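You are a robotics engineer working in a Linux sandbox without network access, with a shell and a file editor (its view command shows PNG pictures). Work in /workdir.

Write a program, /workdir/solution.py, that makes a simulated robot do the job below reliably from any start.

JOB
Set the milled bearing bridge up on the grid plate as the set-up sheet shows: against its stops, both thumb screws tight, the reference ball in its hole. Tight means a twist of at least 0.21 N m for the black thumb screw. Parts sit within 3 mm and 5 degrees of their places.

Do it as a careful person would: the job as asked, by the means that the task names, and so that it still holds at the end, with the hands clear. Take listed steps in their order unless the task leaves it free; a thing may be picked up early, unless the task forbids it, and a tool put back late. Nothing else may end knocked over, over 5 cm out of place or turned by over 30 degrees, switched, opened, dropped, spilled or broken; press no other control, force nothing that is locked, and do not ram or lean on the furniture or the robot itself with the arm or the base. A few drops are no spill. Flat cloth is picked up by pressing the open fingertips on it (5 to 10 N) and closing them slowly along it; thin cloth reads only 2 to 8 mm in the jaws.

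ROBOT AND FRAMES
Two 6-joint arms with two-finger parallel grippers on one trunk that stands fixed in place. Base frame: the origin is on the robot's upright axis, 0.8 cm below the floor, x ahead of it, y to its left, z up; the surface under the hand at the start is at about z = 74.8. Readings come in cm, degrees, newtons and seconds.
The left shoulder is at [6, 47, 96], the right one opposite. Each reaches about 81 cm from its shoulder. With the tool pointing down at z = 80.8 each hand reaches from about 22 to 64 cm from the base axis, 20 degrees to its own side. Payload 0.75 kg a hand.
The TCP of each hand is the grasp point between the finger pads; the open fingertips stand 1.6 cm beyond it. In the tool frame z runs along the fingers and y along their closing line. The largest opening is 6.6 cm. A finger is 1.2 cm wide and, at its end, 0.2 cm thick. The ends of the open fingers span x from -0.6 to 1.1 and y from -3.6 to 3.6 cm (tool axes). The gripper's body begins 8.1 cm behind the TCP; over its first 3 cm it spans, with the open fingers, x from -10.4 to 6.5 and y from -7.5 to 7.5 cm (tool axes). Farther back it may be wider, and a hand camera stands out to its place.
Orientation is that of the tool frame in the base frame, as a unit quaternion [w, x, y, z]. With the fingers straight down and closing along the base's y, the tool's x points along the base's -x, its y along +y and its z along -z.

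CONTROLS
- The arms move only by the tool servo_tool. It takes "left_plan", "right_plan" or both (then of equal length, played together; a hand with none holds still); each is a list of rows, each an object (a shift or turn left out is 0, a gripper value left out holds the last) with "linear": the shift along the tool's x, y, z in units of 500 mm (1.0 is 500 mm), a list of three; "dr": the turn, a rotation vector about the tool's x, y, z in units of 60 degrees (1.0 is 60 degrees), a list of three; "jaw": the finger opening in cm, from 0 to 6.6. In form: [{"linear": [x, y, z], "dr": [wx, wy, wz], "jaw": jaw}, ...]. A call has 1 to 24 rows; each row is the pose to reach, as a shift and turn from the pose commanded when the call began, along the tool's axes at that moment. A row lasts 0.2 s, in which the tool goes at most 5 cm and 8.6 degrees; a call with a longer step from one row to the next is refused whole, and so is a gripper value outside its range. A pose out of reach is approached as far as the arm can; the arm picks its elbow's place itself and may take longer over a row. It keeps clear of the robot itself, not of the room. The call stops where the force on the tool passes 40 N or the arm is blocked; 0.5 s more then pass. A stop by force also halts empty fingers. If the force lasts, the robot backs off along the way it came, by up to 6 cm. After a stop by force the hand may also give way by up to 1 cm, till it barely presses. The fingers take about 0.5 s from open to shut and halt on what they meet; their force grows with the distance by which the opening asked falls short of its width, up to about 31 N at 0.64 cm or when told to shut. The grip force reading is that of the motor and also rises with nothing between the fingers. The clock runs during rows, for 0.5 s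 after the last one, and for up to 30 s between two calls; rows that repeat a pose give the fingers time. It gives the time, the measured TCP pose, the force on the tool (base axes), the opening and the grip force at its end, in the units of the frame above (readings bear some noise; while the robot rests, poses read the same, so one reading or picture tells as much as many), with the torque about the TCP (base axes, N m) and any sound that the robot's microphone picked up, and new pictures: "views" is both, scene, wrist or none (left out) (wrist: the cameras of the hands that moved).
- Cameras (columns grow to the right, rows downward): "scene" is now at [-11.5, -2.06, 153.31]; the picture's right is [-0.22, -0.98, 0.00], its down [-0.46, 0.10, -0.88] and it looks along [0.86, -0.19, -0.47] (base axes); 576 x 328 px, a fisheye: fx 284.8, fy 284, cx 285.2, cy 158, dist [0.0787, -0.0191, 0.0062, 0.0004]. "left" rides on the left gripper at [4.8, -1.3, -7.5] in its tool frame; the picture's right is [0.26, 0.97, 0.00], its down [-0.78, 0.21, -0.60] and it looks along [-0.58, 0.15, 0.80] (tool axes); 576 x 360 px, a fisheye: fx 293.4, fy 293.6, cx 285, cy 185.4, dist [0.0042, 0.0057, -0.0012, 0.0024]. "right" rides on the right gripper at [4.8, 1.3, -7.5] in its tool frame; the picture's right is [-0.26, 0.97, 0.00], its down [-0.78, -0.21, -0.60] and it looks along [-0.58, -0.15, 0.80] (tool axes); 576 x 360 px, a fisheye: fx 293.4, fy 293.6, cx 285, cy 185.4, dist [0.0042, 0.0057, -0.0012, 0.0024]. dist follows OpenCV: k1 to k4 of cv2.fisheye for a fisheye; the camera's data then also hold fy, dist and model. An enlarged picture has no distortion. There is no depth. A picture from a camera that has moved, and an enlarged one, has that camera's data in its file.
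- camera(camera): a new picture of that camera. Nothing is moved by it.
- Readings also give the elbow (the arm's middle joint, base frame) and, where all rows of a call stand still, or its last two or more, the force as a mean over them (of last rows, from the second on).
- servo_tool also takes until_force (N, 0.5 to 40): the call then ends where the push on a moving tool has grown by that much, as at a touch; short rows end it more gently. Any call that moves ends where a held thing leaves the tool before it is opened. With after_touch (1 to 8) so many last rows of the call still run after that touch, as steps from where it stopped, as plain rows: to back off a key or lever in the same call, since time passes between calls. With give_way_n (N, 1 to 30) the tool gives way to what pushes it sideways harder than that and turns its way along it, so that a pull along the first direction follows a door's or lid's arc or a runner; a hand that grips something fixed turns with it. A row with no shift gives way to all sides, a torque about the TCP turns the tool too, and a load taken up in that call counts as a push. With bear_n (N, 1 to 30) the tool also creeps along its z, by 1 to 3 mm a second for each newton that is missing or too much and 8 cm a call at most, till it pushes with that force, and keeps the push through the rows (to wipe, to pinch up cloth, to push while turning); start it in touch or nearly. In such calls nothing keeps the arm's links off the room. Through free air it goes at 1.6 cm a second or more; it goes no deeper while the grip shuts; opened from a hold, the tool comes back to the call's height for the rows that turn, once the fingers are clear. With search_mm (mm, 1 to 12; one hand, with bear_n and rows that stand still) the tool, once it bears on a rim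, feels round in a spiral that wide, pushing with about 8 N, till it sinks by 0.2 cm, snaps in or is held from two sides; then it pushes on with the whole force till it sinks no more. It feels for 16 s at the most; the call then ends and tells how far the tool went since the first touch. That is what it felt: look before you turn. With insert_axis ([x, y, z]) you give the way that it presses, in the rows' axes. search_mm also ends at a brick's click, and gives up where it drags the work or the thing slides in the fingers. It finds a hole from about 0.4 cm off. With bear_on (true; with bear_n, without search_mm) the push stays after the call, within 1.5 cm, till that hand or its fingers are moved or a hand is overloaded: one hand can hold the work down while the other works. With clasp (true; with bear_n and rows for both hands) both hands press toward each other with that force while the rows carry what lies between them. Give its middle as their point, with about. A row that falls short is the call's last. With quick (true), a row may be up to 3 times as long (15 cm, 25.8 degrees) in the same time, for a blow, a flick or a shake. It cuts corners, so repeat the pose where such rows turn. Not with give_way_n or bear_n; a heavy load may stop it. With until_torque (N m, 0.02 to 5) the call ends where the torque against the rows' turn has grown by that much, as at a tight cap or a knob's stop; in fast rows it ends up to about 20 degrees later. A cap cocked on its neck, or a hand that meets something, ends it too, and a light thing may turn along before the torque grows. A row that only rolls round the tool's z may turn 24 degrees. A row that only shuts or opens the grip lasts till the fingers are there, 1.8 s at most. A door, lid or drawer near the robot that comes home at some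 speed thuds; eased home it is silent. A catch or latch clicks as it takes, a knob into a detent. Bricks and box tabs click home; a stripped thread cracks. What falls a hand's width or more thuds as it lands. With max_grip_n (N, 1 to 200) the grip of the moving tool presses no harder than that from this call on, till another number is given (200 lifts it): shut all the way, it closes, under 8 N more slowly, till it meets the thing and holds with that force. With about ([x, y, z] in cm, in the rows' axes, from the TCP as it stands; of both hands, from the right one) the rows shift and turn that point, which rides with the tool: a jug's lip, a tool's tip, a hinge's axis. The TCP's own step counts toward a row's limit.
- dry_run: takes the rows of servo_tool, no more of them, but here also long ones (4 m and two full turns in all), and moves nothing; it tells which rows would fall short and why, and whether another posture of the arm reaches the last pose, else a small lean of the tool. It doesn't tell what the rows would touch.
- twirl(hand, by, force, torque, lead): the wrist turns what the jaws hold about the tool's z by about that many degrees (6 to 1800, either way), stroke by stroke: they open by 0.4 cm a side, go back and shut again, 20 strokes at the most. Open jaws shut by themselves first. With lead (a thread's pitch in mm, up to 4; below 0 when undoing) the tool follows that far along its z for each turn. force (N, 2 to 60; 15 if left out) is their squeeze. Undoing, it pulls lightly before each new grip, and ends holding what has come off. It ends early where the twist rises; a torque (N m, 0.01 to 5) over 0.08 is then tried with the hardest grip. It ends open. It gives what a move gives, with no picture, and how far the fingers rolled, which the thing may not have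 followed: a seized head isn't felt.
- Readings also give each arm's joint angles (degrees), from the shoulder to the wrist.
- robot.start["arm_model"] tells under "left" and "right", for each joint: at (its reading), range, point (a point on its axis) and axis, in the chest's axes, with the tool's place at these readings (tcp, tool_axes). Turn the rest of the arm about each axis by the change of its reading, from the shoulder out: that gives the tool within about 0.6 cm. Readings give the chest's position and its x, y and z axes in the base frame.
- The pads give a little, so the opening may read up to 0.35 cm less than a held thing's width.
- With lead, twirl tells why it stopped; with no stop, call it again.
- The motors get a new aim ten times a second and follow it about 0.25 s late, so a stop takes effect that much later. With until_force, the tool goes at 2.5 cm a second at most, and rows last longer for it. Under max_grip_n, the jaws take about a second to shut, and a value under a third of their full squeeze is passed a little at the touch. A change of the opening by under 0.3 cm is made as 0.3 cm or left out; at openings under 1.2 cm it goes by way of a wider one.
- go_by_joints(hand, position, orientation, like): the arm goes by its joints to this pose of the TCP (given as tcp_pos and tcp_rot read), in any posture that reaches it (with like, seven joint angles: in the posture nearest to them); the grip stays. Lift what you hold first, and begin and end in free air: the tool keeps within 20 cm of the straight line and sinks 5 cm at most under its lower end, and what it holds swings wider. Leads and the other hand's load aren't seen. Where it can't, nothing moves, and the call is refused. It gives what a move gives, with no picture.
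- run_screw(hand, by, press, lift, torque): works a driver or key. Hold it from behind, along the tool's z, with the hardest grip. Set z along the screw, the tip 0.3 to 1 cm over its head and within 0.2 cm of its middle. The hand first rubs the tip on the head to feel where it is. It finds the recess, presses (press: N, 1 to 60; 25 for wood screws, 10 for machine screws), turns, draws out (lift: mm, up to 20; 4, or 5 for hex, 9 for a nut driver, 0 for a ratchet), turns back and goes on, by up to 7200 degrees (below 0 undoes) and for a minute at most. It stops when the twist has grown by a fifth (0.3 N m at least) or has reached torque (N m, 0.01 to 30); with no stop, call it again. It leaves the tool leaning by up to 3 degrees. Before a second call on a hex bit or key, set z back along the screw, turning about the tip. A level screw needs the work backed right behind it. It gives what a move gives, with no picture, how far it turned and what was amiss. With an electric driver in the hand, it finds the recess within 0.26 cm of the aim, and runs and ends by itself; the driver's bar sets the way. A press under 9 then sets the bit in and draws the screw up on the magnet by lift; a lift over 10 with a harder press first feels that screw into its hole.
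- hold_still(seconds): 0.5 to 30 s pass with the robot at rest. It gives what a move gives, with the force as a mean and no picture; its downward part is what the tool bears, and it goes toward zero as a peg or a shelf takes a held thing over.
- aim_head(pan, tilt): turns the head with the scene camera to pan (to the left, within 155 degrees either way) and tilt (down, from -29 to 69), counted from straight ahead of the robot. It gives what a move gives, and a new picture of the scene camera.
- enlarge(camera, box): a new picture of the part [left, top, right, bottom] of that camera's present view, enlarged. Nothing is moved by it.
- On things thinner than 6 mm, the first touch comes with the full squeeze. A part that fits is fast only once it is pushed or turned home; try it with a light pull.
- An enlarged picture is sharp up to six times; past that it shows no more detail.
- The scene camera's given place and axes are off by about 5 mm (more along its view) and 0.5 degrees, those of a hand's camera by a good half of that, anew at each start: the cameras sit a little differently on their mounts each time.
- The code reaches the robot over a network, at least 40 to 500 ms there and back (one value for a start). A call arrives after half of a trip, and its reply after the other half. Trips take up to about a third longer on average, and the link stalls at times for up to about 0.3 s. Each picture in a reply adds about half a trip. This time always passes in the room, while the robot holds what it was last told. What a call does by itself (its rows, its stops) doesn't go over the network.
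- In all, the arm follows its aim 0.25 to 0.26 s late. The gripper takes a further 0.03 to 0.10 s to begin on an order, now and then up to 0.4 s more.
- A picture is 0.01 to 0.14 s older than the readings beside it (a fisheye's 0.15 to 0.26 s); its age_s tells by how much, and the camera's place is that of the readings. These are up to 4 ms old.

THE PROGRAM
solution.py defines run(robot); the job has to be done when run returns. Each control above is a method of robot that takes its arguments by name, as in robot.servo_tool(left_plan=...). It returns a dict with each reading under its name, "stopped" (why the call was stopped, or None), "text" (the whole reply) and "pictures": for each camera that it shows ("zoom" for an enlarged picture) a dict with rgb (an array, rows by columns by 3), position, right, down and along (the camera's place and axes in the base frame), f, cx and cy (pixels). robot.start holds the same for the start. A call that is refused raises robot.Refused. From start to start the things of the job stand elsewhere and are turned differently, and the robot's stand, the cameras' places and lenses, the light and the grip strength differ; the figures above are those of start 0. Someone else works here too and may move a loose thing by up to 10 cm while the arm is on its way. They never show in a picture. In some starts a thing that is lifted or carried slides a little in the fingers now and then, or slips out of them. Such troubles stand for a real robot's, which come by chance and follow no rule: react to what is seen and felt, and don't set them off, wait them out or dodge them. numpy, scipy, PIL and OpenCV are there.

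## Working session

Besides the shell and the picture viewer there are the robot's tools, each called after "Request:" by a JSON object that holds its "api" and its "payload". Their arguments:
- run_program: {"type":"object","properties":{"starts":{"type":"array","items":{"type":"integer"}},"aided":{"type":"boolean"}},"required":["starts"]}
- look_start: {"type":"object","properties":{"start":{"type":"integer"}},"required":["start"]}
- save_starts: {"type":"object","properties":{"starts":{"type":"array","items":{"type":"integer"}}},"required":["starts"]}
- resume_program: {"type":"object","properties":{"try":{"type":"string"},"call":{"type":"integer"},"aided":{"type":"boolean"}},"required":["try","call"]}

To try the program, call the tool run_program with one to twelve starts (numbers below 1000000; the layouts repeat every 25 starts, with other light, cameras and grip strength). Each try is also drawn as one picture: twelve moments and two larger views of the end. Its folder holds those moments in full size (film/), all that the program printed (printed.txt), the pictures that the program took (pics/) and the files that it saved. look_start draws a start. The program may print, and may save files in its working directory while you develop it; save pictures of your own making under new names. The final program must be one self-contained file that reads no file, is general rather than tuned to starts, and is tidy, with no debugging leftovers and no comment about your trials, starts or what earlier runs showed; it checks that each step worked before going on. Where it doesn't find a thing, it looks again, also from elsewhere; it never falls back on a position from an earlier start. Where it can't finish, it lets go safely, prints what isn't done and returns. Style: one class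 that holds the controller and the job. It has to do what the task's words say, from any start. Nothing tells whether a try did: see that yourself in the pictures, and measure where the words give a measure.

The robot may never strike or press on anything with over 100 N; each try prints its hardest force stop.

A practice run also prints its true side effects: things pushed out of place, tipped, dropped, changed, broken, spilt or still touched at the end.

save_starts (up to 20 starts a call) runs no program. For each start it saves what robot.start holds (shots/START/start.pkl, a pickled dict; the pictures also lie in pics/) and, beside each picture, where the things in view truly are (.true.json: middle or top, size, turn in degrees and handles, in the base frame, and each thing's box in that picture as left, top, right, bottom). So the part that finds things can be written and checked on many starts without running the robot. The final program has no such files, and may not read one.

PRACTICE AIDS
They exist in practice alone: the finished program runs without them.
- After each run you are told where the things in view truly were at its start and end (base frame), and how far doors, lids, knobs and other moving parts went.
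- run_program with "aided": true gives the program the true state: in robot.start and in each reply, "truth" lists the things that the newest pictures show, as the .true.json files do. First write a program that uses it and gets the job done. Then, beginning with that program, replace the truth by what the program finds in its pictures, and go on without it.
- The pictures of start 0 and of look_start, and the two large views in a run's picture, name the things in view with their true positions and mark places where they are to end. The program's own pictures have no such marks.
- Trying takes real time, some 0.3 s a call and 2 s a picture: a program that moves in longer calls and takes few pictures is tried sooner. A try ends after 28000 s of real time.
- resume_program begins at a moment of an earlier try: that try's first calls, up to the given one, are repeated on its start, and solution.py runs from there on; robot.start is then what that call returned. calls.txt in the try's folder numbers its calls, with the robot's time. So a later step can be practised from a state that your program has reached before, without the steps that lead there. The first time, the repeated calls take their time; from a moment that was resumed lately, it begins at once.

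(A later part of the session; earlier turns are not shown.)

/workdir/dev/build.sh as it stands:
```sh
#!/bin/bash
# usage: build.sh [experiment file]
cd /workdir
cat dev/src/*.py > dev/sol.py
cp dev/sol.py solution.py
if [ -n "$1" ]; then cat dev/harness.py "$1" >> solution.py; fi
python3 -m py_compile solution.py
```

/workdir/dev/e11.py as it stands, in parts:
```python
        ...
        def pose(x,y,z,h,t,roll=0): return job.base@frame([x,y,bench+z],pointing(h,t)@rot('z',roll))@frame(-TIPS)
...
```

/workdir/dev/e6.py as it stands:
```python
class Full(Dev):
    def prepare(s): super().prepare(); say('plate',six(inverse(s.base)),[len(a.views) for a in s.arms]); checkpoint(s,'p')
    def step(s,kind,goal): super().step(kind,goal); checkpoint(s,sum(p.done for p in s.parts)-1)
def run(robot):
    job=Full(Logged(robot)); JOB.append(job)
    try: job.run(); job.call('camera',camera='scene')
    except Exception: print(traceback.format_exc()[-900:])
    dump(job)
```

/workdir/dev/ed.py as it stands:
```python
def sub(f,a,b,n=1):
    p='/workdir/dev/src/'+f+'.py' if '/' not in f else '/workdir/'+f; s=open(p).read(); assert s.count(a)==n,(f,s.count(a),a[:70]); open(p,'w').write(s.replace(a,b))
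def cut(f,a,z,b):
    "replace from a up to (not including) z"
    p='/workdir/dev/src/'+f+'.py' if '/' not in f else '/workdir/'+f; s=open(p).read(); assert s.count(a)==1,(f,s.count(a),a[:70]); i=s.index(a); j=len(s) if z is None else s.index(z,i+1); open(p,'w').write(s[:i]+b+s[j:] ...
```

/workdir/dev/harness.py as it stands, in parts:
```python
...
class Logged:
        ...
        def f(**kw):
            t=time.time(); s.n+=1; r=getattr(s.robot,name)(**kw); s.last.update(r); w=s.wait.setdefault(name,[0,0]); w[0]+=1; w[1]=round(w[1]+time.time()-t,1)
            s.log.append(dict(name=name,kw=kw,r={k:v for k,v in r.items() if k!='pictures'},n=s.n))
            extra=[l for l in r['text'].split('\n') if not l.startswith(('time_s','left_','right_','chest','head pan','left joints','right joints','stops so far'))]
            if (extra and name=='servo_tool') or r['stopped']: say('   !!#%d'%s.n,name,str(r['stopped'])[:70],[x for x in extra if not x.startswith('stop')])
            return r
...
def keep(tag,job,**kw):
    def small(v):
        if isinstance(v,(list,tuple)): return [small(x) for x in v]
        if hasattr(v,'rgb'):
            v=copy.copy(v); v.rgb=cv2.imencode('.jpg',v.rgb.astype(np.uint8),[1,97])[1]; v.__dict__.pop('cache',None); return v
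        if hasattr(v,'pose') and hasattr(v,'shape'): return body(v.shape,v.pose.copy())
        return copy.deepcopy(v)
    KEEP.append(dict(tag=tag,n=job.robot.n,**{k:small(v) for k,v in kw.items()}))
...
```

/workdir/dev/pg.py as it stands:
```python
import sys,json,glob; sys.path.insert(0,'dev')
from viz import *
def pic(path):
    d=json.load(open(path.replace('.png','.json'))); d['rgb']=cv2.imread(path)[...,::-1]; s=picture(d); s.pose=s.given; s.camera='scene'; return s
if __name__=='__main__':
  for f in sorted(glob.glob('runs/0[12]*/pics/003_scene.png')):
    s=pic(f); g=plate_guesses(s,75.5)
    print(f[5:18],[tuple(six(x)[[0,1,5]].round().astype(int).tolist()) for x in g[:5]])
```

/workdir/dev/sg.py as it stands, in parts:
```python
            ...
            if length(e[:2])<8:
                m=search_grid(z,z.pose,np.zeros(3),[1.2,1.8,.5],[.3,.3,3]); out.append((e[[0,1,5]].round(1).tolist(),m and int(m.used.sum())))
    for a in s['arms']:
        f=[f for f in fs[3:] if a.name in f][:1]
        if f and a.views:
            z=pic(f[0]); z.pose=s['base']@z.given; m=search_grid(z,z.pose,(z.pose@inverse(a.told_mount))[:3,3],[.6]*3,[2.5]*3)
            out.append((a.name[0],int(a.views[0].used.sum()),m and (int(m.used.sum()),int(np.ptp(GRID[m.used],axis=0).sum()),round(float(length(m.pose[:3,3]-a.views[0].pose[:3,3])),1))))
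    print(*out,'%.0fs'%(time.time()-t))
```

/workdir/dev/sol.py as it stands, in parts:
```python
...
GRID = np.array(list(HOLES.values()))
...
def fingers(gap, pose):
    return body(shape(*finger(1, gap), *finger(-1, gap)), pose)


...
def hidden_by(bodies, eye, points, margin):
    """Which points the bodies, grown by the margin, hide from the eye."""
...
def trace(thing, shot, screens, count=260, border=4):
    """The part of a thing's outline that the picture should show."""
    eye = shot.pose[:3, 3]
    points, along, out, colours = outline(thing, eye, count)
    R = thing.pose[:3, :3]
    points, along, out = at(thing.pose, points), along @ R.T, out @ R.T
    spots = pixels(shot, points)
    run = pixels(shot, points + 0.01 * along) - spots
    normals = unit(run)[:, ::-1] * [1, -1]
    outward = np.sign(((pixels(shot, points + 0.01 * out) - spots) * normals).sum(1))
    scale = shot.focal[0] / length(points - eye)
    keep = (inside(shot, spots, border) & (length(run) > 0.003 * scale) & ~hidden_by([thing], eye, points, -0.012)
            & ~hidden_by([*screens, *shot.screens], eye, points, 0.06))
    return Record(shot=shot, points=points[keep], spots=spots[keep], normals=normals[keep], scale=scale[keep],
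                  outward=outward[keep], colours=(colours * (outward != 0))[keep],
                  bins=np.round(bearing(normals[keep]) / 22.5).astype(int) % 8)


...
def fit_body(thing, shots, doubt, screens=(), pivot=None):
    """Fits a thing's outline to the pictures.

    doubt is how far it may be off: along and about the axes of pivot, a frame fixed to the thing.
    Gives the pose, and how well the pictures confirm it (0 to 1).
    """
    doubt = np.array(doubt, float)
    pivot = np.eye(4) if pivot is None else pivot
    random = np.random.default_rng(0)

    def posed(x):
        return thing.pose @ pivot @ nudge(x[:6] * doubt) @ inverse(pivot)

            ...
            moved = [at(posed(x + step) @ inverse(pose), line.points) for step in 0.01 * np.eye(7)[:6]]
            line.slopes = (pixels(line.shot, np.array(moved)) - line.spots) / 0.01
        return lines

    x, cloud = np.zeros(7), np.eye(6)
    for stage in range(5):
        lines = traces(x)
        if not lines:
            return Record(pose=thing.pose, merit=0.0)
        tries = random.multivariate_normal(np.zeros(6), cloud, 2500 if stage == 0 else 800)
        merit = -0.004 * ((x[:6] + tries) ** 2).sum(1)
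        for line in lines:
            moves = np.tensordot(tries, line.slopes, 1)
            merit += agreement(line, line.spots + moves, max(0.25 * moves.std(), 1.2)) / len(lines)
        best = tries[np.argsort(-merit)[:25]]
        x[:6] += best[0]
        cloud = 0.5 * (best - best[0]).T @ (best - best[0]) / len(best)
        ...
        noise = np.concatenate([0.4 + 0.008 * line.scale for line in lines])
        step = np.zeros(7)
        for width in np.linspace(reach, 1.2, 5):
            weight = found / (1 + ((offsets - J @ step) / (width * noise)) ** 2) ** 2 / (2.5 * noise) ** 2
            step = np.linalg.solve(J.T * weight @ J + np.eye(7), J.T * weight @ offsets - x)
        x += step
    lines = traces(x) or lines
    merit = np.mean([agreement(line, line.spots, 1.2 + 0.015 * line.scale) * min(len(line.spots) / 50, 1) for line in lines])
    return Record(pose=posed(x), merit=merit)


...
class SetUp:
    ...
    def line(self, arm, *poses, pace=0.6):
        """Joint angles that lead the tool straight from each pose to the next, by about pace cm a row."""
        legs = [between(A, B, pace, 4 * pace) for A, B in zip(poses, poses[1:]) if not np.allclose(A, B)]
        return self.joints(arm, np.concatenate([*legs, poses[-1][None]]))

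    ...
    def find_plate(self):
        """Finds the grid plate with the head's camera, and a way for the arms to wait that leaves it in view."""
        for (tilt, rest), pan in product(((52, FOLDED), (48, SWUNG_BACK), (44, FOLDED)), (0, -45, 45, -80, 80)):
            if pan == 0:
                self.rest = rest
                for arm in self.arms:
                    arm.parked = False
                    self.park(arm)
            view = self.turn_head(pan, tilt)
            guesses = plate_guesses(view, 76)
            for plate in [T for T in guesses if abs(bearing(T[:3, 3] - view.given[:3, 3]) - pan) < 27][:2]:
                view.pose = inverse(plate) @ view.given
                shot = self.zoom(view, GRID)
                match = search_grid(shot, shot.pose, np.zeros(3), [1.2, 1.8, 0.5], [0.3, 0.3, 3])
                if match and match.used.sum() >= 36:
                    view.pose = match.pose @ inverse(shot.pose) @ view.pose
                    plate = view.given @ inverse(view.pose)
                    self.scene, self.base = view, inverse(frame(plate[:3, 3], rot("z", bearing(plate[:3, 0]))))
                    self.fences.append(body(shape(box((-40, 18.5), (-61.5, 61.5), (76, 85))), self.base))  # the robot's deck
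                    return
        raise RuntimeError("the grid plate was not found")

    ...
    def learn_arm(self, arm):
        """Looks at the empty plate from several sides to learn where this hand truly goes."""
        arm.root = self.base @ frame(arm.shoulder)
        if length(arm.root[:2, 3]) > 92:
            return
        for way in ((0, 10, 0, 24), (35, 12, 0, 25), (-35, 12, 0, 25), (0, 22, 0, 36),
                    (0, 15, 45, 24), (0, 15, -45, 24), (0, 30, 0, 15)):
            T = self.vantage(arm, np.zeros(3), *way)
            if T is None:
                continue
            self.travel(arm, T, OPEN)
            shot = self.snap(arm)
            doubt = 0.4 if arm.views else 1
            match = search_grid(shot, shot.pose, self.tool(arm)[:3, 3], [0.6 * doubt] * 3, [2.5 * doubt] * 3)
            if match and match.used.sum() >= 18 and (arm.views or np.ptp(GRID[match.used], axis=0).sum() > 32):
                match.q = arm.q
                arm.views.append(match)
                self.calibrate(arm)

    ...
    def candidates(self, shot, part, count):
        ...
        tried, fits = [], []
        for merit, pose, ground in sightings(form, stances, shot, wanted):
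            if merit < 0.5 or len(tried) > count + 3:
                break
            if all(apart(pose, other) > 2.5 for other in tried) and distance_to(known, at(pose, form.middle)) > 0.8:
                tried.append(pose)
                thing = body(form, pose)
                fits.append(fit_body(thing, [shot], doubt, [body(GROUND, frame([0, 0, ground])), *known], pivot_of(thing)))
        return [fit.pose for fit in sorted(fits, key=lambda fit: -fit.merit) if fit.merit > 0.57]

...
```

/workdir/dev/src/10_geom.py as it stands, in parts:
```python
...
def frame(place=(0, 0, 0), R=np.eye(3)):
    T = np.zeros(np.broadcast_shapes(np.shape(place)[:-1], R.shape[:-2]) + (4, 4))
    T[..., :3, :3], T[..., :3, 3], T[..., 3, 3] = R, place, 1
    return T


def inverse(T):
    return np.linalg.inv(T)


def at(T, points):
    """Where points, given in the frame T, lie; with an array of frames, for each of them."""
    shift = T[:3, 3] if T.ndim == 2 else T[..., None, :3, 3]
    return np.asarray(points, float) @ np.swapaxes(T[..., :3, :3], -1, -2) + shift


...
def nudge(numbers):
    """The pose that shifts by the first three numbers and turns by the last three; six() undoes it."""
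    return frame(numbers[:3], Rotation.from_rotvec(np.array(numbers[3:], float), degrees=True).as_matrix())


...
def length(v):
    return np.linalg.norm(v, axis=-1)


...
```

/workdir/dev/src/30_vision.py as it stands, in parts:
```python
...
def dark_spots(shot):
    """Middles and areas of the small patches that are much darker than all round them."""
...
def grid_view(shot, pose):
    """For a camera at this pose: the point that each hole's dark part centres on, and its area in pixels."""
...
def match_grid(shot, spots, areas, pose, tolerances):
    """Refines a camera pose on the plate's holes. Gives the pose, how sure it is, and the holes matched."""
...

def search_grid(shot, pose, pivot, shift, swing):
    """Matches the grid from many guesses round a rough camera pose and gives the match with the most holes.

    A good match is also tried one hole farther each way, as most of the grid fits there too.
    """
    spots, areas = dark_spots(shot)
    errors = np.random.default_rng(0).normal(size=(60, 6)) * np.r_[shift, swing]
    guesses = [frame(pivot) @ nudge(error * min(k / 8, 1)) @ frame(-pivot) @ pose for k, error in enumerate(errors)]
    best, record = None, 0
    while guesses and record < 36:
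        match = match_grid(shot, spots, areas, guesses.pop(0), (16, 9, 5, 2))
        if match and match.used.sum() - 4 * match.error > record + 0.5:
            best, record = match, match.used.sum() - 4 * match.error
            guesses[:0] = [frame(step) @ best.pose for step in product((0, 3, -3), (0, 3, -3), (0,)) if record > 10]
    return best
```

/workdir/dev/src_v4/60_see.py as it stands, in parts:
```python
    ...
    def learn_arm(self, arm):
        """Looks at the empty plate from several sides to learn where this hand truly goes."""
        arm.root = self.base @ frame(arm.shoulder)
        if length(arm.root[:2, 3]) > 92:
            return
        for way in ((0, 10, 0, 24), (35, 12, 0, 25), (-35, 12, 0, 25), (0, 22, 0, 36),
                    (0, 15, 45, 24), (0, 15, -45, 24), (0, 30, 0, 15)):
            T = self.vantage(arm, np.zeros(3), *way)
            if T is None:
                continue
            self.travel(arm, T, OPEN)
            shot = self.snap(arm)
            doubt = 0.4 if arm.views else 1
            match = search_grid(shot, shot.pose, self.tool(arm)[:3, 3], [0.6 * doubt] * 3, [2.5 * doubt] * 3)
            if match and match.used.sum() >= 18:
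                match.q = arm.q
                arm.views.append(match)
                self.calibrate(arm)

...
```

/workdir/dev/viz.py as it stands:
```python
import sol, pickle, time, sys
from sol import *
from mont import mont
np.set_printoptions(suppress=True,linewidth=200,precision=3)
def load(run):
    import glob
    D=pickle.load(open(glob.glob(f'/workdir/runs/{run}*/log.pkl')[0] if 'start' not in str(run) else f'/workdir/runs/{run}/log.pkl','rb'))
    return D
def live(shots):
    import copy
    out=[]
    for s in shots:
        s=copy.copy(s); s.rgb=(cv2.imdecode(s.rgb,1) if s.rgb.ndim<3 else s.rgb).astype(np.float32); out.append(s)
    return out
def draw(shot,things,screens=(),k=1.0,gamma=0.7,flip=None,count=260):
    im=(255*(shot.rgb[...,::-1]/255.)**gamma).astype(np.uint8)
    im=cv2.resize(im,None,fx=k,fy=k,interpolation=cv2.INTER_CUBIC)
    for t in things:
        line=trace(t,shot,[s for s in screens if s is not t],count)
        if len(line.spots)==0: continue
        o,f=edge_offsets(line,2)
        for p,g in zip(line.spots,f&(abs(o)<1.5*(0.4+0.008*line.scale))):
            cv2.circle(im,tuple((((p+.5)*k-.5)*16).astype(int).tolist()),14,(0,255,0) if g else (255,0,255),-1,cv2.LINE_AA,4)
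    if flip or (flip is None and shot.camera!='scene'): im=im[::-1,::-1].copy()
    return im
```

View /tmp/m.png

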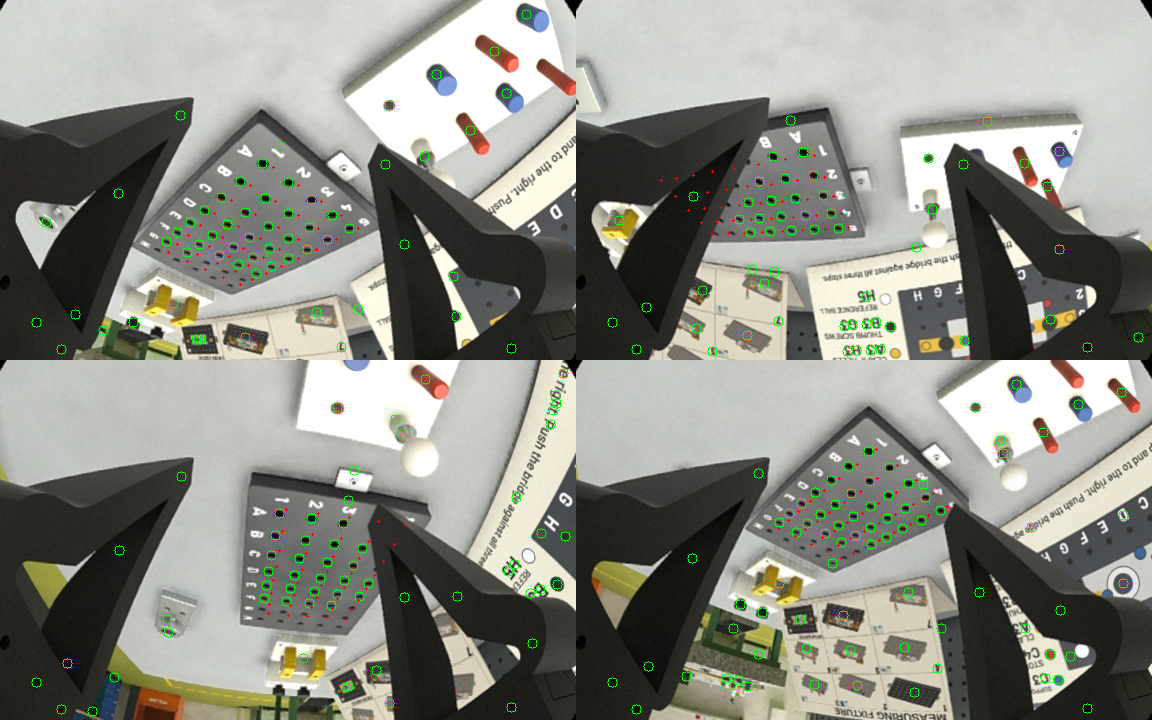

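```bash
cd /workdir; cat > /tmp/p.py <<'EOF'
import sys; sys.path.insert(0,'dev')
from ed import *
cut('30_vision',"def search_grid(",None,'''def search_grid(shot, pivot, shift, swing):
    """Matches the grid from many guesses round the picture's rough pose and gives the best match.

    Most of the grid also fits one hole farther each way; the holes that should then show plainly tell which is right.
    """
    def merit(match):
        hidden = hidden_by(shot.screens, shot.pose[:3, 3], at(shot.pose @ inverse(match.pose), GRID), 0.1)
        missing = (grid_view(shot, match.pose)[2] > 25) & ~hidden & ~match.used
        return match.used.sum() - 0.5 * missing.sum() - 4 * match.error

    spots, areas = dark_spots(shot)
    errors = np.random.default_rng(0).normal(size=(60, 6)) * np.r_[shift, swing]
    guesses = [frame(pivot) @ nudge(error * min(k / 8, 1)) @ frame(-pivot) @ shot.pose for k, error in enumerate(errors)]
    best, record = None, 0
    while guesses and record < 36:
        match = match_grid(shot, spots, areas, guesses.pop(0), (16, 9, 5, 2))
        if match and merit(match) > record + 0.5:
            best, record = match, merit(match)
            guesses[:0] = [frame(step) @ best.pose for step in product((0, 3, -3), (0, 3, -3), (0,))]
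    return best
''')
sub('60_see',"if match and match.used.sum() >= 18 and (arm.views or np.ptp(GRID[match.used], axis=0).sum() > 32):","if match and match.used.sum() >= 18:")
sub('60_see',"search_grid(shot, shot.pose, ","search_grid(shot, ",2)
sub('dev/sg.py',"search_grid(z,z.pose,","search_grid(z,",2)
sub('dev/sg.py',"f=[f for f in fs[3:] if a.name in f][:1]\n        if f and a.views:\n            z=pic(f[0]); z.pose=s['base']@z.given;","for f in [f for f in fs[3:] if a.name in f][:7 if a.views else 0]:\n            z=pic(f); z.pose=s['base']@z.given; z.screens=[fingers(6.6,z.pose@inverse(a.told_mount))];")
sub('dev/sg.py',"out.append((a.name[0],int(a.views[0].used.sum()),m and (int(m.used.sum()),int(np.ptp(GRID[m.used],axis=0).sum()),round(float(length(m.pose[:3,3]-a.views[0].pose[:3,3])),1))))","out.append(m and '%d/%.0f'%(m.used.sum(),min(length(m.pose[:3,3]-v.pose[:3,3]) for v in a.views)))")
EOF
python3 /tmp/p.py; bash dev/build.sh dev/e6.py; python3 dev/sg.py 025 028 | sed 's/\/0//g'
```

```text
025_start0 ([0.2, -1.3, -4.4], 40) 37 35 39 29 40 33 31 32 38 30 37 32 39 34 15s
025_start10 ([-0.8, -1.6, -5.0], 40) 33 31 40 38 40 32 32 35 40 35 38 34 39 31 17s
025_start112 ([-0.6, -0.9, 0.9], 40) 36 40 32 32 39 34/11 20/6 9s
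025_start15 ([-1.9, -2.6, 2.9], 40) 31 16/2 37 20 18 27 7/11 34 40 32 38 32 39 29 14s
025_start25 ([-2.1, -1.8, -4.3], 40) 36 20 23 40 30 18 33 32 35 33 31 31 38 31 18s
025_start3 ([-0.2, -1.6, 1.6], 40) 34 31 40 37 40 33 31 32 39 32 33 33 39 31 14s
025_start6 ([-0.5, 0.1, -2.2], 40) 36 20 26 36 25 20 31 34 37 33 30 32 38 31 18s
028_start200 ([-0.2, -2.1, -4.3], 40) 38 32 40 38 40 33 30 32 38 28 35 32 38 33 11s
028_start201 ([-0.3, 1.0, -2.0], 40) 36 32 40 38 40 32 30 33 38 32 37 35 39 29 14s
028_start202 ([-0.0, -1.7, -2.8], 40) 35 31 40 38 40 31 31 36 39 33 38 33 39 30 13s
028_start203 ([-2.6, -1.1, 1.8], 40) ([0.4, -1.0, 1.8], 40) 31/3 18/3 23/3 32/3 21/3 20/3 31/3 32 35 30 37 32 37 31 19s
028_start204 ([-1.1, -0.6, 1.9], 40) 35 33 40 36 40 32 32 31 39 33 27 34 39 31 15s
028_start205 ([0.1, -1.2, 0.7], 40) 36 39 32 32 39 33/12 23/6 8s
028_start206 ([-0.5, -1.9, -1.5], 40) 36 35 38 22 39 32 31 33 38 33 39 33 39 32 13s
028_start207 ([-0.6, -1.3, 1.5], 40) 35 33 40 30 39 33 32 35 38 31 37 33 39 29 15s
028_start34 ([0.4, -0.7, -1.0], 40) 39 26 24 38 32 26 33 31 39 33 37 33 39 30 14s
```

```bash
cd /workdir; cat > /tmp/p.py <<'EOF'
import sys; sys.path.insert(0,'dev')
from ed import *
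sub('40_fit',"    Gives the pose, and how well the pictures confirm it (0 to 1).","    Gives the pose, how well the pictures confirm it and how much of the outline shows (both 0 to 1).")
sub('40_fit',"Record(pose=thing.pose, merit=0.0)","Record(pose=thing.pose, merit=0.0, shown=0.0)")
sub('40_fit',"return Record(pose=posed(x), merit=merit)","return Record(pose=posed(x), merit=merit, shown=np.mean([line.shown for line in lines]))")
sub('40_fit',"outward=outward[keep], colours=(colours * (outward != 0))[keep],","outward=outward[keep], colours=(colours * (outward != 0))[keep], shown=keep.mean(),")
sub('60_see',"sorted(fits, key=lambda fit: -fit.merit)","sorted(fits, key=lambda fit: -fit.merit - 0.25 * fit.shown)")
EOF
python3 /tmp/p.py; bash dev/build.sh dev/e6.py
```

```text
(no output)
```

Request:
{"api": "run_program", "payload": {"starts": [11,203,208,209,210,211,212,213,214,215], "aided": true}}

```text
start 11: the program ran to its end; ended at 6099 s after 2183 calls; force stops 0; side effects: none; picture: runs/029_start11/film.png
truly, at the start (base frame, cm): blue support middle [54.6, -48.9, 76.5], turned -134.0 degrees; red stop pin middle [51.7, -51.9, 77.5], turned -134.0 degrees; reference ball middle [49.2, -61.3, 78.5], turned -134.0 degrees; milled bearing bridge middle [8.4, -73.2, 75.9], turned -158.0 degrees; yellow clamp middle [17.1, -92.5, 77.6], turned -134.0 degrees; yellow clamp middle [20.9, -96.3, 77.6], turned -134.0 degrees; black thumb screw middle [9.1, -100.7, 78.4], turned -134.0 degrees; black thumb screw middle [13.0, -104.4, 78.4], turned -134.0 degrees; leaflet middle [40.2, -112.2, 87.5], turned -137.0 degrees
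truly, at the end (base frame, cm): red stop pin middle [36.6, -67.9, 77.7], turned -112.0 degrees; red stop pin middle [38.7, -74.3, 77.7], turned -157.0 degrees; reference ball middle [49.2, -61.3, 78.5], turned -134.0 degrees; milled bearing bridge middle [33.2, -74.8, 79.9], turned -134.0 degrees; yellow clamp middle [27.6, -81.3, 77.8], turned 46.0 degrees; yellow clamp middle [39.1, -69.6, 77.8], turned -135.0 degrees; black thumb screw middle [38.6, -70.1, 79.2], turned -121.0 degrees
Stopped: the screw did not come tight on its clamp.
Not done: the screw at B3.
Not done: the screw at G3.
Not done: the ball at H5.

start 203: the program ran to its end; ended at 1592 s after 707 calls; force stops 0; side effects: none; picture: runs/029_start203/film.png
truly, at the start (base frame, cm): blue support middle [50.7, 16.2, 76.6], turned -77.0 degrees; red stop pin middle [51.7, 12.1, 77.6], turned -77.0 degrees; blue support middle [52.7, 8.0, 76.6], turned -77.0 degrees; red stop pin middle [55.4, 17.3, 77.6], turned -77.0 degrees; blue support middle [56.4, 13.2, 76.6], turned -77.0 degrees; red stop pin middle [57.3, 9.1, 77.6], turned -77.0 degrees; reference ball middle [58.3, 5.0, 78.6], turned -77.0 degrees; milled bearing bridge middle [45.6, -36.9, 76.0], turned -94.0 degrees; yellow clamp middle [67.6, -38.9, 77.7], turned -77.0 degrees; yellow clamp middle [72.8, -37.6, 77.7], turned -77.0 degrees; black thumb screw middle [70.2, -49.9, 78.5], turned -77.0 degrees; black thumb screw middle [75.5, -48.7, 78.5], turned -77.0 degrees
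truly, at the end (base frame, cm): red stop pin middle [63.8, -10.9, 77.9], turned -127.0 degrees; blue support middle [60.8, -11.6, 76.8], turned -130.0 degrees; red stop pin middle [65.8, -19.6, 77.8], turned -76.0 degrees; blue support middle [58.6, -15.2, 76.8], turned -139.0 degrees; red stop pin middle [57.2, -9.3, 77.9], turned -121.0 degrees; reference ball middle [70.1, -24.8, 78.8], turned 46.0 degrees; milled bearing bridge middle [61.3, -16.1, 80.0], turned -76.0 degrees; yellow clamp middle [60.0, -7.9, 77.9], turned -75.0 degrees; yellow clamp middle [63.7, -24.0, 77.9], turned 105.0 degrees; black thumb screw middle [60.1, -8.6, 79.3], turned -63.0 degrees; black thumb screw middle [63.6, -23.2, 79.3], turned -123.0 degrees
The bridge is set up as the sheet shows.

start 208: the program ran to its end; ended at 1418 s after 600 calls; force stops 0; side effects: none; picture: runs/029_start208/film.png
truly, at the start (base frame, cm): blue support middle [49.6, 30.9, 75.9], turned -82.0 degrees; red stop pin middle [50.2, 26.8, 76.9], turned -82.0 degrees; blue support middle [50.7, 22.6, 75.9], turned -82.0 degrees; red stop pin middle [54.4, 31.6, 76.9], turned -82.0 degrees; blue support middle [54.9, 27.4, 75.9], turned -82.0 degrees; red stop pin middle [55.5, 23.2, 76.9], turned -82.0 degrees; reference ball middle [56.1, 19.1, 77.9], turned -82.0 degrees; milled bearing bridge middle [50.0, -25.6, 75.3], turned -88.0 degrees; yellow clamp middle [60.9, -25.5, 77.0], turned -82.0 degrees; yellow clamp middle [66.3, -24.8, 77.0], turned -82.0 degrees; black thumb screw middle [62.5, -36.8, 77.8], turned -82.0 degrees
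truly, at the end (base frame, cm): blue support middle [54.3, -1.0, 76.1], turned -30.0 degrees; red stop pin middle [53.5, 5.0, 77.1], turned -63.0 degrees; reference ball middle [64.8, -11.7, 78.1], turned -80.0 degrees; milled bearing bridge middle [57.1, -2.1, 79.2], turned -82.0 degrees; yellow clamp middle [56.5, 6.0, 77.2], turned -81.0 degrees; yellow clamp middle [58.5, -10.3, 77.2], turned 100.0 degrees; black thumb screw middle [56.5, 5.3, 78.6], turned -5.0 degrees; black thumb screw middle [58.5, -9.6, 78.6], turned -73.0 degrees
The bridge is set up as the sheet shows.

start 209: the program ran to its end; ended at 1189 s after 535 calls; force stops 0; side effects: none; picture: runs/029_start209/film.png
truly, at the start (base frame, cm): blue support middle [51.4, 24.1, 76.1], turned -89.0 degrees; red stop pin middle [51.5, 19.9, 77.0], turned -89.0 degrees; blue support middle [51.5, 15.7, 76.1], turned -89.0 degrees; red stop pin middle [56.2, 24.2, 77.0], turned -89.0 degrees; blue support middle [56.3, 20.0, 76.1], turned -89.0 degrees; red stop pin middle [56.3, 15.8, 77.0], turned -89.0 degrees; reference ball middle [56.4, 11.6, 78.0], turned -89.0 degrees; milled bearing bridge middle [42.4, -39.6, 75.4], turned -92.0 degrees; yellow clamp middle [56.0, -33.3, 77.2], turned -89.0 degrees; yellow clamp middle [61.4, -33.2, 77.2], turned -89.0 degrees; black thumb screw middle [56.2, -44.6, 78.0], turned -89.0 degrees; black thumb screw middle [61.6, -44.5, 78.0], turned -89.0 degrees
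truly, at the end (base frame, cm): blue support middle [52.3, -8.1, 76.3], turned -21.0 degrees; red stop pin middle [52.2, -2.1, 77.3], turned -70.0 degrees; reference ball middle [61.5, -20.0, 78.2], turned -135.0 degrees; milled bearing bridge middle [54.8, -9.5, 79.4], turned -89.0 degrees; yellow clamp middle [55.4, -17.8, 77.4], turned 92.0 degrees; yellow clamp middle [55.2, -1.4, 77.4], turned -89.0 degrees; black thumb screw middle [55.2, -2.1, 78.8], turned -44.0 degrees; black thumb screw middle [55.4, -17.1, 78.8], turned -81.0 degrees
The bridge is set up as the sheet shows.

start 210: the program ran to its end; ended at 1344 s after 602 calls; force stops 0; side effects: none; picture: runs/029_start210/film.png
truly, at the start (base frame, cm): blue support middle [50.6, 28.6, 76.7], turned -85.0 degrees; red stop pin middle [50.9, 24.5, 77.7], turned -85.0 degrees; blue support middle [51.3, 20.3, 76.7], turned -85.0 degrees; red stop pin middle [55.3, 29.1, 77.7], turned -85.0 degrees; blue support middle [55.7, 24.9, 76.7], turned -85.0 degrees; red stop pin middle [56.1, 20.7, 77.7], turned -85.0 degrees; reference ball middle [56.5, 16.5, 78.7], turned -85.0 degrees; milled bearing bridge middle [37.1, -31.0, 76.1], turned -74.0 degrees; yellow clamp middle [59.4, -28.3, 77.8], turned -85.0 degrees; yellow clamp middle [64.8, -27.8, 77.8], turned -85.0 degrees; black thumb screw middle [60.4, -39.6, 78.6], turned -85.0 degrees; black thumb screw middle [65.8, -39.1, 78.6], turned -85.0 degrees
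truly, at the end (base frame, cm): red stop pin middle [53.3, 2.6, 77.9], turned -140.0 degrees; blue support middle [53.9, -3.5, 76.9], turned -139.0 degrees; reference ball middle [63.9, -14.6, 78.9], turned -114.0 degrees; milled bearing bridge middle [56.6, -4.6, 80.1], turned -85.0 degrees; yellow clamp middle [56.3, 3.5, 78.0], turned -84.0 degrees; yellow clamp middle [57.7, -12.9, 78.0], turned 95.0 degrees; black thumb screw middle [56.3, 2.8, 79.4], turned -135.0 degrees; black thumb screw middle [57.7, -12.2, 79.4], turned -98.0 degrees
The bridge is set up as the sheet shows.

start 211: the program ran to its end; ended at 1418 s after 621 calls; force stops 0; side effects: none; picture: runs/029_start211/film.png
truly, at the start (base frame, cm): blue support middle [53.0, 23.8, 75.8], turned -89.0 degrees; red stop pin middle [53.0, 19.6, 76.8], turned -89.0 degrees; blue support middle [53.1, 15.4, 75.8], turned -89.0 degrees; red stop pin middle [57.8, 23.9, 76.8], turned -89.0 degrees; blue support middle [57.8, 19.7, 75.8], turned -89.0 degrees; red stop pin middle [57.9, 15.5, 76.8], turned -89.0 degrees; reference ball middle [57.9, 11.3, 77.8], turned -89.0 degrees; milled bearing bridge middle [37.5, -26.0, 75.2], turned -113.0 degrees; yellow clamp middle [57.3, -33.6, 76.9], turned -89.0 degrees; yellow clamp middle [62.7, -33.5, 76.9], turned -89.0 degrees; black thumb screw middle [57.4, -44.9, 77.7], turned -89.0 degrees; black thumb screw middle [62.8, -44.9, 77.7], turned -89.0 degrees
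truly, at the end (base frame, cm): red stop pin middle [53.7, -2.5, 77.0], turned -70.0 degrees; blue support middle [53.7, -8.5, 76.0], turned -55.0 degrees; reference ball middle [62.9, -20.4, 78.0], turned -120.0 degrees; milled bearing bridge middle [56.3, -9.9, 79.1], turned -89.0 degrees; yellow clamp middle [56.7, -1.7, 77.1], turned -90.0 degrees; yellow clamp middle [56.9, -18.2, 77.1], turned 90.0 degrees; black thumb screw middle [56.7, -2.4, 78.5], turned -165.0 degrees; black thumb screw middle [56.8, -17.4, 78.5], turned -83.0 degrees
The bridge is set up as the sheet shows.

start 212: the program ran to its end; ended at 1512 s after 617 calls; force stops 0; side effects: none; picture: runs/029_start212/film.png
truly, at the start (base frame, cm): blue support middle [50.5, 32.3, 75.9], turned -81.0 degrees; red stop pin middle [51.2, 28.1, 76.8], turned -81.0 degrees; blue support middle [51.8, 24.0, 75.9], turned -81.0 degrees; red stop pin middle [55.3, 33.0, 76.8], turned -81.0 degrees; blue support middle [55.9, 28.9, 75.9], turned -81.0 degrees; red stop pin middle [56.6, 24.7, 76.8], turned -81.0 degrees; reference ball middle [57.2, 20.6, 77.8], turned -81.0 degrees; milled bearing bridge middle [55.0, -25.1, 75.2], turned -78.0 degrees; yellow clamp middle [63.2, -23.9, 76.9], turned -81.0 degrees; yellow clamp middle [68.6, -23.0, 76.9], turned -81.0 degrees; black thumb screw middle [65.0, -35.1, 77.7], turned -81.0 degrees; black thumb screw middle [70.4, -34.2, 77.7], turned -81.0 degrees
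truly, at the end (base frame, cm): blue support middle [56.0, 0.5, 76.1], turned -14.0 degrees; red stop pin middle [55.0, 6.5, 77.1], turned -59.0 degrees; red stop pin middle [61.5, 4.4, 77.1], turned -14.0 degrees; reference ball middle [66.8, -10.0, 78.0], turned -112.0 degrees; milled bearing bridge middle [58.7, -0.4, 79.2], turned -81.0 degrees; yellow clamp middle [57.9, 7.5, 77.1], turned -80.0 degrees; yellow clamp middle [60.4, -8.7, 77.1], turned 102.0 degrees; black thumb screw middle [60.4, -8.0, 78.5], turned -119.0 degrees; black thumb screw middle [58.0, 6.8, 78.5], turned -92.0 degrees
The bridge is set up as the sheet shows.

start 213: the program ran to its end; ended at 1655 s after 682 calls; force stops 0; side effects: none; picture: runs/029_start213/film.png
truly, at the start (base frame, cm): blue support middle [49.6, 31.3, 75.7], turned -83.0 degrees; red stop pin middle [50.1, 27.1, 76.7], turned -83.0 degrees; blue support middle [50.6, 22.9, 75.7], turned -83.0 degrees; red stop pin middle [54.3, 31.8, 76.7], turned -83.0 degrees; blue support middle [54.9, 27.7, 75.7], turned -83.0 degrees; red stop pin middle [55.4, 23.5, 76.7], turned -83.0 degrees; reference ball middle [55.9, 19.3, 77.7], turned -83.0 degrees; milled bearing bridge middle [36.4, -18.8, 75.1], turned -45.0 degrees; yellow clamp middle [60.3, -25.3, 76.8], turned -83.0 degrees; yellow clamp middle [65.7, -24.6, 76.8], turned -83.0 degrees; black thumb screw middle [61.7, -36.6, 77.6], turned -83.0 degrees; black thumb screw middle [67.0, -35.9, 77.6], turned -83.0 degrees
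truly, at the end (base frame, cm): blue support middle [53.9, -0.7, 75.9], turned -34.0 degrees; red stop pin middle [53.2, 5.3, 77.0], turned -66.0 degrees; reference ball middle [64.3, -11.6, 77.9], turned -114.0 degrees; milled bearing bridge middle [56.7, -1.8, 79.1], turned -83.0 degrees; yellow clamp middle [56.1, 6.3, 77.0], turned -83.0 degrees; yellow clamp middle [58.0, -10.1, 77.0], turned 99.0 degrees; black thumb screw middle [56.2, 5.6, 78.4], turned -144.0 degrees; black thumb screw middle [58.0, -9.3, 78.4], turned 69.0 degrees
The bridge is set up as the sheet shows.

start 214: the program ran to its end; ended at 1452 s after 597 calls; force stops 0; side effects: none; picture: runs/029_start214/film.png
truly, at the start (base frame, cm): blue support middle [50.9, 30.2, 77.2], turned -83.0 degrees; red stop pin middle [51.4, 26.1, 78.1], turned -83.0 degrees; blue support middle [51.8, 21.9, 77.2], turned -83.0 degrees; red stop pin middle [55.6, 30.8, 78.1], turned -83.0 degrees; blue support middle [56.1, 26.6, 77.2], turned -83.0 degrees; red stop pin middle [56.6, 22.5, 78.1], turned -83.0 degrees; reference ball middle [57.1, 18.3, 79.1], turned -83.0 degrees; milled bearing bridge middle [41.2, -30.7, 76.5], turned -91.0 degrees; yellow clamp middle [61.3, -26.4, 78.3], turned -83.0 degrees; yellow clamp middle [66.6, -25.8, 78.3], turned -83.0 degrees; black thumb screw middle [62.6, -37.7, 79.1], turned -83.0 degrees; black thumb screw middle [68.0, -37.0, 79.1], turned -83.0 degrees; set-up sheet middle [74.4, 23.5, 88.2], turned -69.0 degrees
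truly, at the end (base frame, cm): red stop pin middle [54.3, 4.2, 78.4], turned -142.0 degrees; blue support middle [55.1, -1.8, 77.4], turned -35.0 degrees; red stop pin middle [60.7, 1.9, 78.4], turned -61.0 degrees; reference ball middle [65.4, -12.7, 79.3], turned -113.0 degrees; milled bearing bridge middle [57.7, -2.9, 80.5], turned -84.0 degrees; yellow clamp middle [57.2, 5.2, 78.4], turned -84.0 degrees; yellow clamp middle [59.1, -11.1, 78.4], turned 99.0 degrees; black thumb screw middle [59.1, -10.4, 79.8], turned -76.0 degrees; black thumb screw middle [57.3, 4.5, 79.8], turned -40.0 degrees
The bridge is set up as the sheet shows.

start 215: the program ran to its end; ended at 1696 s after 773 calls; force stops 0; side effects: none; picture: runs/029_start215/film.png
truly, at the start (base frame, cm): blue support middle [58.8, 10.4, 75.3], turned -103.0 degrees; red stop pin middle [57.9, 6.3, 76.2], turned -103.0 degrees; blue support middle [56.9, 2.2, 75.3], turned -103.0 degrees; red stop pin middle [63.5, 9.3, 76.2], turned -103.0 degrees; blue support middle [62.5, 5.2, 75.3], turned -103.0 degrees; red stop pin middle [61.6, 1.1, 76.2], turned -103.0 degrees; reference ball middle [60.7, -2.9, 77.3], turned -103.0 degrees; milled bearing bridge middle [33.7, -34.0, 74.6], turned -129.0 degrees; yellow clamp middle [49.7, -46.5, 76.4], turned -103.0 degrees; yellow clamp middle [55.0, -47.6, 76.4], turned -103.0 degrees; black thumb screw middle [47.2, -57.5, 77.2], turned -103.0 degrees; black thumb screw middle [52.5, -58.7, 77.2], turned -103.0 degrees; leaflet middle [71.2, -52.5, 86.3], turned -97.0 degrees
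truly, at the end (base frame, cm): blue support middle [53.7, -27.7, 75.5], turned -63.0 degrees; red stop pin middle [58.6, -19.6, 76.5], turned -81.0 degrees; blue support middle [55.7, -18.9, 75.5], turned -55.0 degrees; red stop pin middle [56.7, -28.4, 76.5], turned 145.0 degrees; blue support middle [52.0, -21.2, 75.5], turned 168.0 degrees; red stop pin middle [53.4, -15.3, 76.5], turned -121.0 degrees; reference ball middle [58.2, -34.9, 77.5], turned -80.0 degrees; milled bearing bridge middle [54.2, -23.2, 78.6], turned -103.0 degrees; yellow clamp middle [56.4, -15.3, 76.6], turned -103.0 degrees; yellow clamp middle [52.8, -31.4, 76.6], turned 78.0 degrees; black thumb screw middle [56.3, -16.0, 78.0], turned -128.0 degrees; black thumb screw middle [53.0, -30.6, 78.0], turned -116.0 degrees
The bridge is set up as the sheet shows.
```

```bash
cd /workdir; python3 dev/fin.py 029 2>/dev/null | cut -d'|' -f1,2 | awk '{$2="";$3="";$4="";$5="";print}'; python3 dev/dr.py '029*' 200 | uniq -f3 | head -40; grep -n "TURN" runs/029_start11/trace.txt | head -3; awk '/TURN/{c++} c==1' runs/029_start11/trace.txt | cut -c1-150 | sed -n '1,12p;30,50p'
```

```text
029_start11     tilt 4 | br [-0.23 -0. 0.03] yaw 1 t0
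029_start203     tilt 2 | br [ 0.08 -0.08 0. ] yaw 1 t0
029_start208     tilt 3 | br [-0.01 0.1 -0.08] yaw 0 t0
029_start209     tilt 2 | br [-0.05 -0.02 -0.06] yaw 0 t0
029_start210     tilt 3 | br [-0.08 0.1 0.02] yaw -0 t0
029_start211     tilt 2 | br [ 0.01 0.03 -0.08] yaw 0 t0
029_start212     tilt 3 | br [-0.17 0.03 -0.03] yaw -0 t0
029_start213     tilt 3 | br [-0.03 0.11 -0.01] yaw 0 t0
029_start214     tilt 2 | br [-0.05 -0. -0.03] yaw -1 t0
029_start215     tilt 3 | br [ 0.04 0.01 -0.07] yaw -0 t0
11 -- #451 TROUBLE the screw did not come tight on its clamp 
11 -- #2177 TROUBLE the screw did not come tight on its clamp
203 -- #457 TROUBLE the right hand did not get down 
203 #673 TROUBLE the right arm was stopped: stopp c.78 #682 TAKER45(-21.4 1.8 0.3) PUT(10.5 6. 0.) CHEC

213 -- #507 TROUBLE the screw is not where it was expected

348:#338 TURN right [120.85  50.85] tilt 18
489:#498 TURN right [120.85  50.85] tilt 18
623:#657 TURN right [120.85  50.85] tilt 18
#338 TURN right [120.85  50.85] tilt 18
   fit[221] spot screw pose [-7.56 -0.1   4.61] d [ 0.01 -0.06 -0.04] [-1.5 -0.6  0.5] merit 0.70
  #342 settle [ 0.07  0.03 -0.05] turn [-0.   0.1  0.1] q [-37.  12. 119.  10.  36. -32.] gap 4.18 F [ 1. -5. -1.]
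  #343 sink [-0.01 -0.09  0.05] gap 4.18 F [ 0. -4. -1.]
    #345 stroke 0.22 False turned -70 [ 0.08 -0.38  0.02] 20.7 [(-135.0, 79.7)]
    #348 stroke 0.22 False turned -70 [ 0.12 -0.34  0.03] 21.3 [(155.0, 79.6)]
    #351 stroke 0.22 False turned -70 [ 0.14 -0.35  0.04] 20.8 [(85.0, 79.6)]
    #354 stroke 0.22 False turned -70 [ 0.12 -0.38  0.05] 20.3 [(16.0, 79.6)]
    #357 stroke 0.22 False turned -70 [ 0.13 -0.3   0.04] 21.5 [(-53.0, 79.6)]
    #360 stroke 0.22 False turned -70 [ 0.13 -0.38  0.04] 21.0 [(-122.0, 79.5)]
    #363 stroke 0.22 False turned -69 [ 0.17 -0.37  0.03] 20.6 [(168.0, 79.5)]
    #366 stroke 0.22 False turned -70 [ 0.06 -0.37  0.04] 20.6 [(98.0, 79.5)]
    #420 stroke 0.22 False turned -68 [ 0.04 -0.36  0.25] 21.4 [(-84.0, 79.2)]
    #423 stroke 0.22 False turned -68 [-0.02 -0.28  0.38] 21.5 [(-86.0, 79.2)]
    #426 stroke 0.22 False turned -67 [ 0.04 -0.29  0.3 ] 21.2 [(-87.0, 79.2)]
    #429 stroke 0.22 False turned -68 [ 0.08 -0.31  0.29] 20.7 [(-88.0, 79.2)]
    #432 stroke 0.22 False turned -68 [ 0.09 -0.32  0.29] 21.4 [(-90.0, 79.2)]
    #435 stroke 0.22 False turned -68 [ 0.02 -0.32  0.31] 21.0 [(-91.0, 79.2)]
    #438 stroke 0.22 False turned -68 [-0.07 -0.31  0.39] 20.6 [(-92.0, 79.2)]
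    #441 stroke 0.22 False turned -69 [ 0.07 -0.29  0.19] 20.7 [(-92.0, 79.2)]
    #444 stroke 0.22 False turned -68 [-0.06 -0.27  0.34] 21.0 [(-93.0, 79.2)]
    #447 stroke 0.22 False turned -68 [-0.02 -0.3   0.29] 20.8 [(-94.0, 79.2)]
  #449 jaws 4.2 [-0.02  0.01  0.01] gap 4.15 F [-0. -7. -2.]
   fit[222] spot screw pose [-7.53 -0.03  4.09] d [-0.03 -0.06 -0.1 ] [-1.3 -0.  -0.9] merit 0.73
#451 TROUBLE RuntimeError: the screw did not come tight on its clamp
  #452 jaws 4.2 [0. 0. 0.] gap 4.15 F [ 0.  5. -2.]
   fit[223] find screw pose [-7.82 -4.49  7.7 ] d [-0.03 -0.09 -0.19] [-4.4 -0.6 -1. ] merit 0.49
   fit[224] find screw pose [-7.58 -5.21  4.17] d [ 0.12 -0.06 -0.07] [-0.1 -8.4  2. ] merit 0.50
   fit[225] find screw pose [-7.41 -1.17  1.28] d [-0.18  0.22  0.23] [-1.1 -8.2 -5.4] merit 0.50
   fit[226] find screw pose [-6.04 -3.4   1.44] d [0.04 0.25 0.28] [-0.3 -3.6  0.9] merit 0.41
   fit[227] find screw pose [-8.93 -2.56  1.25] d [-0.23  0.27  0.27] [ 1.8 11.5  1.8] merit 0.39
   fit[228] find screw pose [-8.98 -3.47  4.85] d [-0.29  0.48  0.55] [ 1.   5.7 -4.8] merit 0.47
   fit[229] find screw pose [-11.37  -3.35   1.06] d [-0.04 -0.02  0.01] [ 0.1 -8.1 -8.4] merit 0.26
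```

```bash
cd /workdir; cat > dev/tw.py <<'EOF'
import sys,re,glob,numpy as np
for f in sorted(sum((glob.glob('runs/%s_start*/trace.txt'%a) for a in sys.argv[1:]),[])):
    T=[]
    for l in open(f):
        if 'TURN' in l: T.append([l.split()[2][0]+l.split()[-1]])
        elif ' stroke ' in l:
            w=l.split(); tz=float(re.search(r'\[(.*?)\]',l)[1].split()[2]); g=float(l.split(']')[1].split()[0]); y=re.search(r'\[\((.*?),',l)
            T[-1].append((float(w[2]),w[3]=='True',tz,g,float(y[1]) if y else np.nan,float(w[5])))
    for t in T[:2]:
        S=t[1:]
        if not S: continue
        dy=[0]+[(b[4]-a[4]+180)%360-180 for a,b in zip(S,S[1:])]
        k=next((i for i,s in enumerate(S) if i and (s[1] or abs(dy[i]-s[5])>6)),len(S)-1)
        free=[s[2] for s in S[:k]]
        print(f[5:8],f.split('/')[1][9:],t[0],'g%.0f'%S[0][3],'n%d %.2f..%.2f |'%(k,min(free),max(free)),*['%s%d:%.0f'%('*' if s[1] else '',round(100*s[2]),-d) for s,d in list(zip(S,dy))[k:k+10]])
EOF
python3 dev/tw.py 028 029
```

```text
028 200 l18 g31 n20 0.02..0.12 | 24:57 *-36:2 41:7 *-24:2 *-33:-0 46:5 37:3 *-27:1
028 200 r38 g31 n1 0.19..0.19 | 11:77 11:78 15:78 13:78 14:77 12:77 12:78 15:76 10:81 11:77
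028 201 l30 g25 n20 0.06..0.16 | 40:45 *-16:2 47:5 46:5 *-31:-0 42:3 30:4 *-22:-0
028 201 r30 g25 n19 0.06..0.13 | *1:31 39:16 46:6 *-27:-1 47:3 45:3 *-26:-0
028 202 l38 g27 n20 0.07..0.34 | *-24:11 *-19:6 34:6 *-16:2 49:5 51:4 *-26:-0
028 202 r30 g27 n19 0.04..0.10 | 27:61 *-35:2 43:9 30:6 *-27:-0 40:3 35:3 *-26:-0
028 204 l38 g28 n19 0.08..0.22 | *-27:65 41:8 29:6 *-20:-0 50:4 55:3 *-28:-0
028 206 l30 g25 n20 0.06..0.14 | 33:46 30:4 39:6 *-19:-0 47:4 44:3 *-16:-0 41:2 43:2 34:2
028 206 r30 g25 n19 0.05..0.19 | 39:50 *-29:-0 31:5 42:5 *-19:-0 41:3 43:3 *-33:-0
028 207 l38 g33 n20 0.10..0.19 | *-19:23 *-20:14 *-17:6 *-17:3 *-24:3 56:4 *-23:1
028 207 r30 g33 n11 0.04..0.12 | 11:77 5:74 11:72 9:76 11:76 8:74 11:75 12:76 *-15:25 *-18:15
028 34 r52 g24 n51 0.08..0.19 | 29:16 36:3 41:1 45:2 38:1 *-18:1 33:1 33:1 *-17:-0 26:1
028 34 r30 g23 n20 -0.05..0.15 | 30:34 26:5 *-20:2 24:2 27:2 *-16:1 33:2 34:1 32:1 42:2
029 11 r18 g21 n20 0.00..0.18 | 30:50 27:4 17:3 36:3 24:2 25:2 38:2 30:1 29:1 29:2
029 11 r18 g21 n1 0.35..0.35 | 20:1 16:-0 19:1 28:1 31:-0 16:1 18:-0 12:1 12:-0 34:1
029 203 r30 g34 n20 0.02..0.23 | *-16:13 39:6 30:4 *-26:-0 28:5 34:3 *-38:-1
029 208 l30 g26 n20 0.08..0.28 | 42:14 *-20:1 34:3 28:3 *-15:-0 34:3 35:2 *-11:1
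029 208 r30 g26 n5 0.04..0.11 | 8:78 9:73 13:75 9:76 13:74 11:72 9:74 8:77 10:72 5:76
029 209 r30 g26 n20 0.08..0.14 | 36:37 *-26:1 23:5 30:3 *-24:1 33:3 44:4 51:2 *-16:-0
029 209 r18 g25 n20 0.00..0.08 | *-16:33 39:11 26:4 *-21:-0 20:3 20:2 *-17:1
029 210 l38 g32 n20 0.06..0.17 | 32:54 *-20:7 55:8 54:5 *-22:-0 *-12:2 41:4 *-23:-0
029 210 r30 g33 n3 0.08..0.10 | 7:78 4:75 9:77 10:74 9:75 5:75 7:75 6:75 8:74 16:74
029 211 r38 g33 n20 0.00..0.18 | *-23:51 41:6 19:5 *-15:1 46:3 31:3 *-17:-0
029 211 r18 g33 n20 -0.01..0.11 | *-12:26 46:14 31:4 *-16:-0 23:3 25:3 *-15:-0
029 212 l30 g33 n20 0.10..0.17 | *-27:53 *-18:5 39:6 *-29:-0 *-30:2 41:4 *-38:-0
029 212 r38 g34 n2 0.12..0.14 | 18:77 15:78 19:79 17:79 20:80 13:77 14:78 13:80 17:78 11:78
029 213 l30 g33 n20 0.10..0.21 | *-14:19 45:23 *-13:2 *-43:-0 *-19:1 54:4 *-35:-0
029 213 r30 g33 n20 0.07..0.23 | *-21:15 49:15 *-19:2 *-40:-2 *-17:2 *-17:2 *-39:-1
029 214 l30 g33 n20 0.06..0.15 | *-21:15 42:17 *-16:2 *-32:-0 49:5 42:3 *-25:-0
029 214 r30 g33 n1 0.09..0.09 | 8:77 9:77 11:75 9:78 6:76 7:75 6:76 8:77 6:77 5:75
029 215 r18 g33 n20 0.06..0.15 | 44:52 *-17:2 31:5 33:4 *-17:-0 40:4 43:3 49:3 *-16:-0
029 215 r18 g33 n20 0.02..0.10 | *-14:52 36:6 27:4 *-24:-0 19:3 22:2 *-10:1
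```

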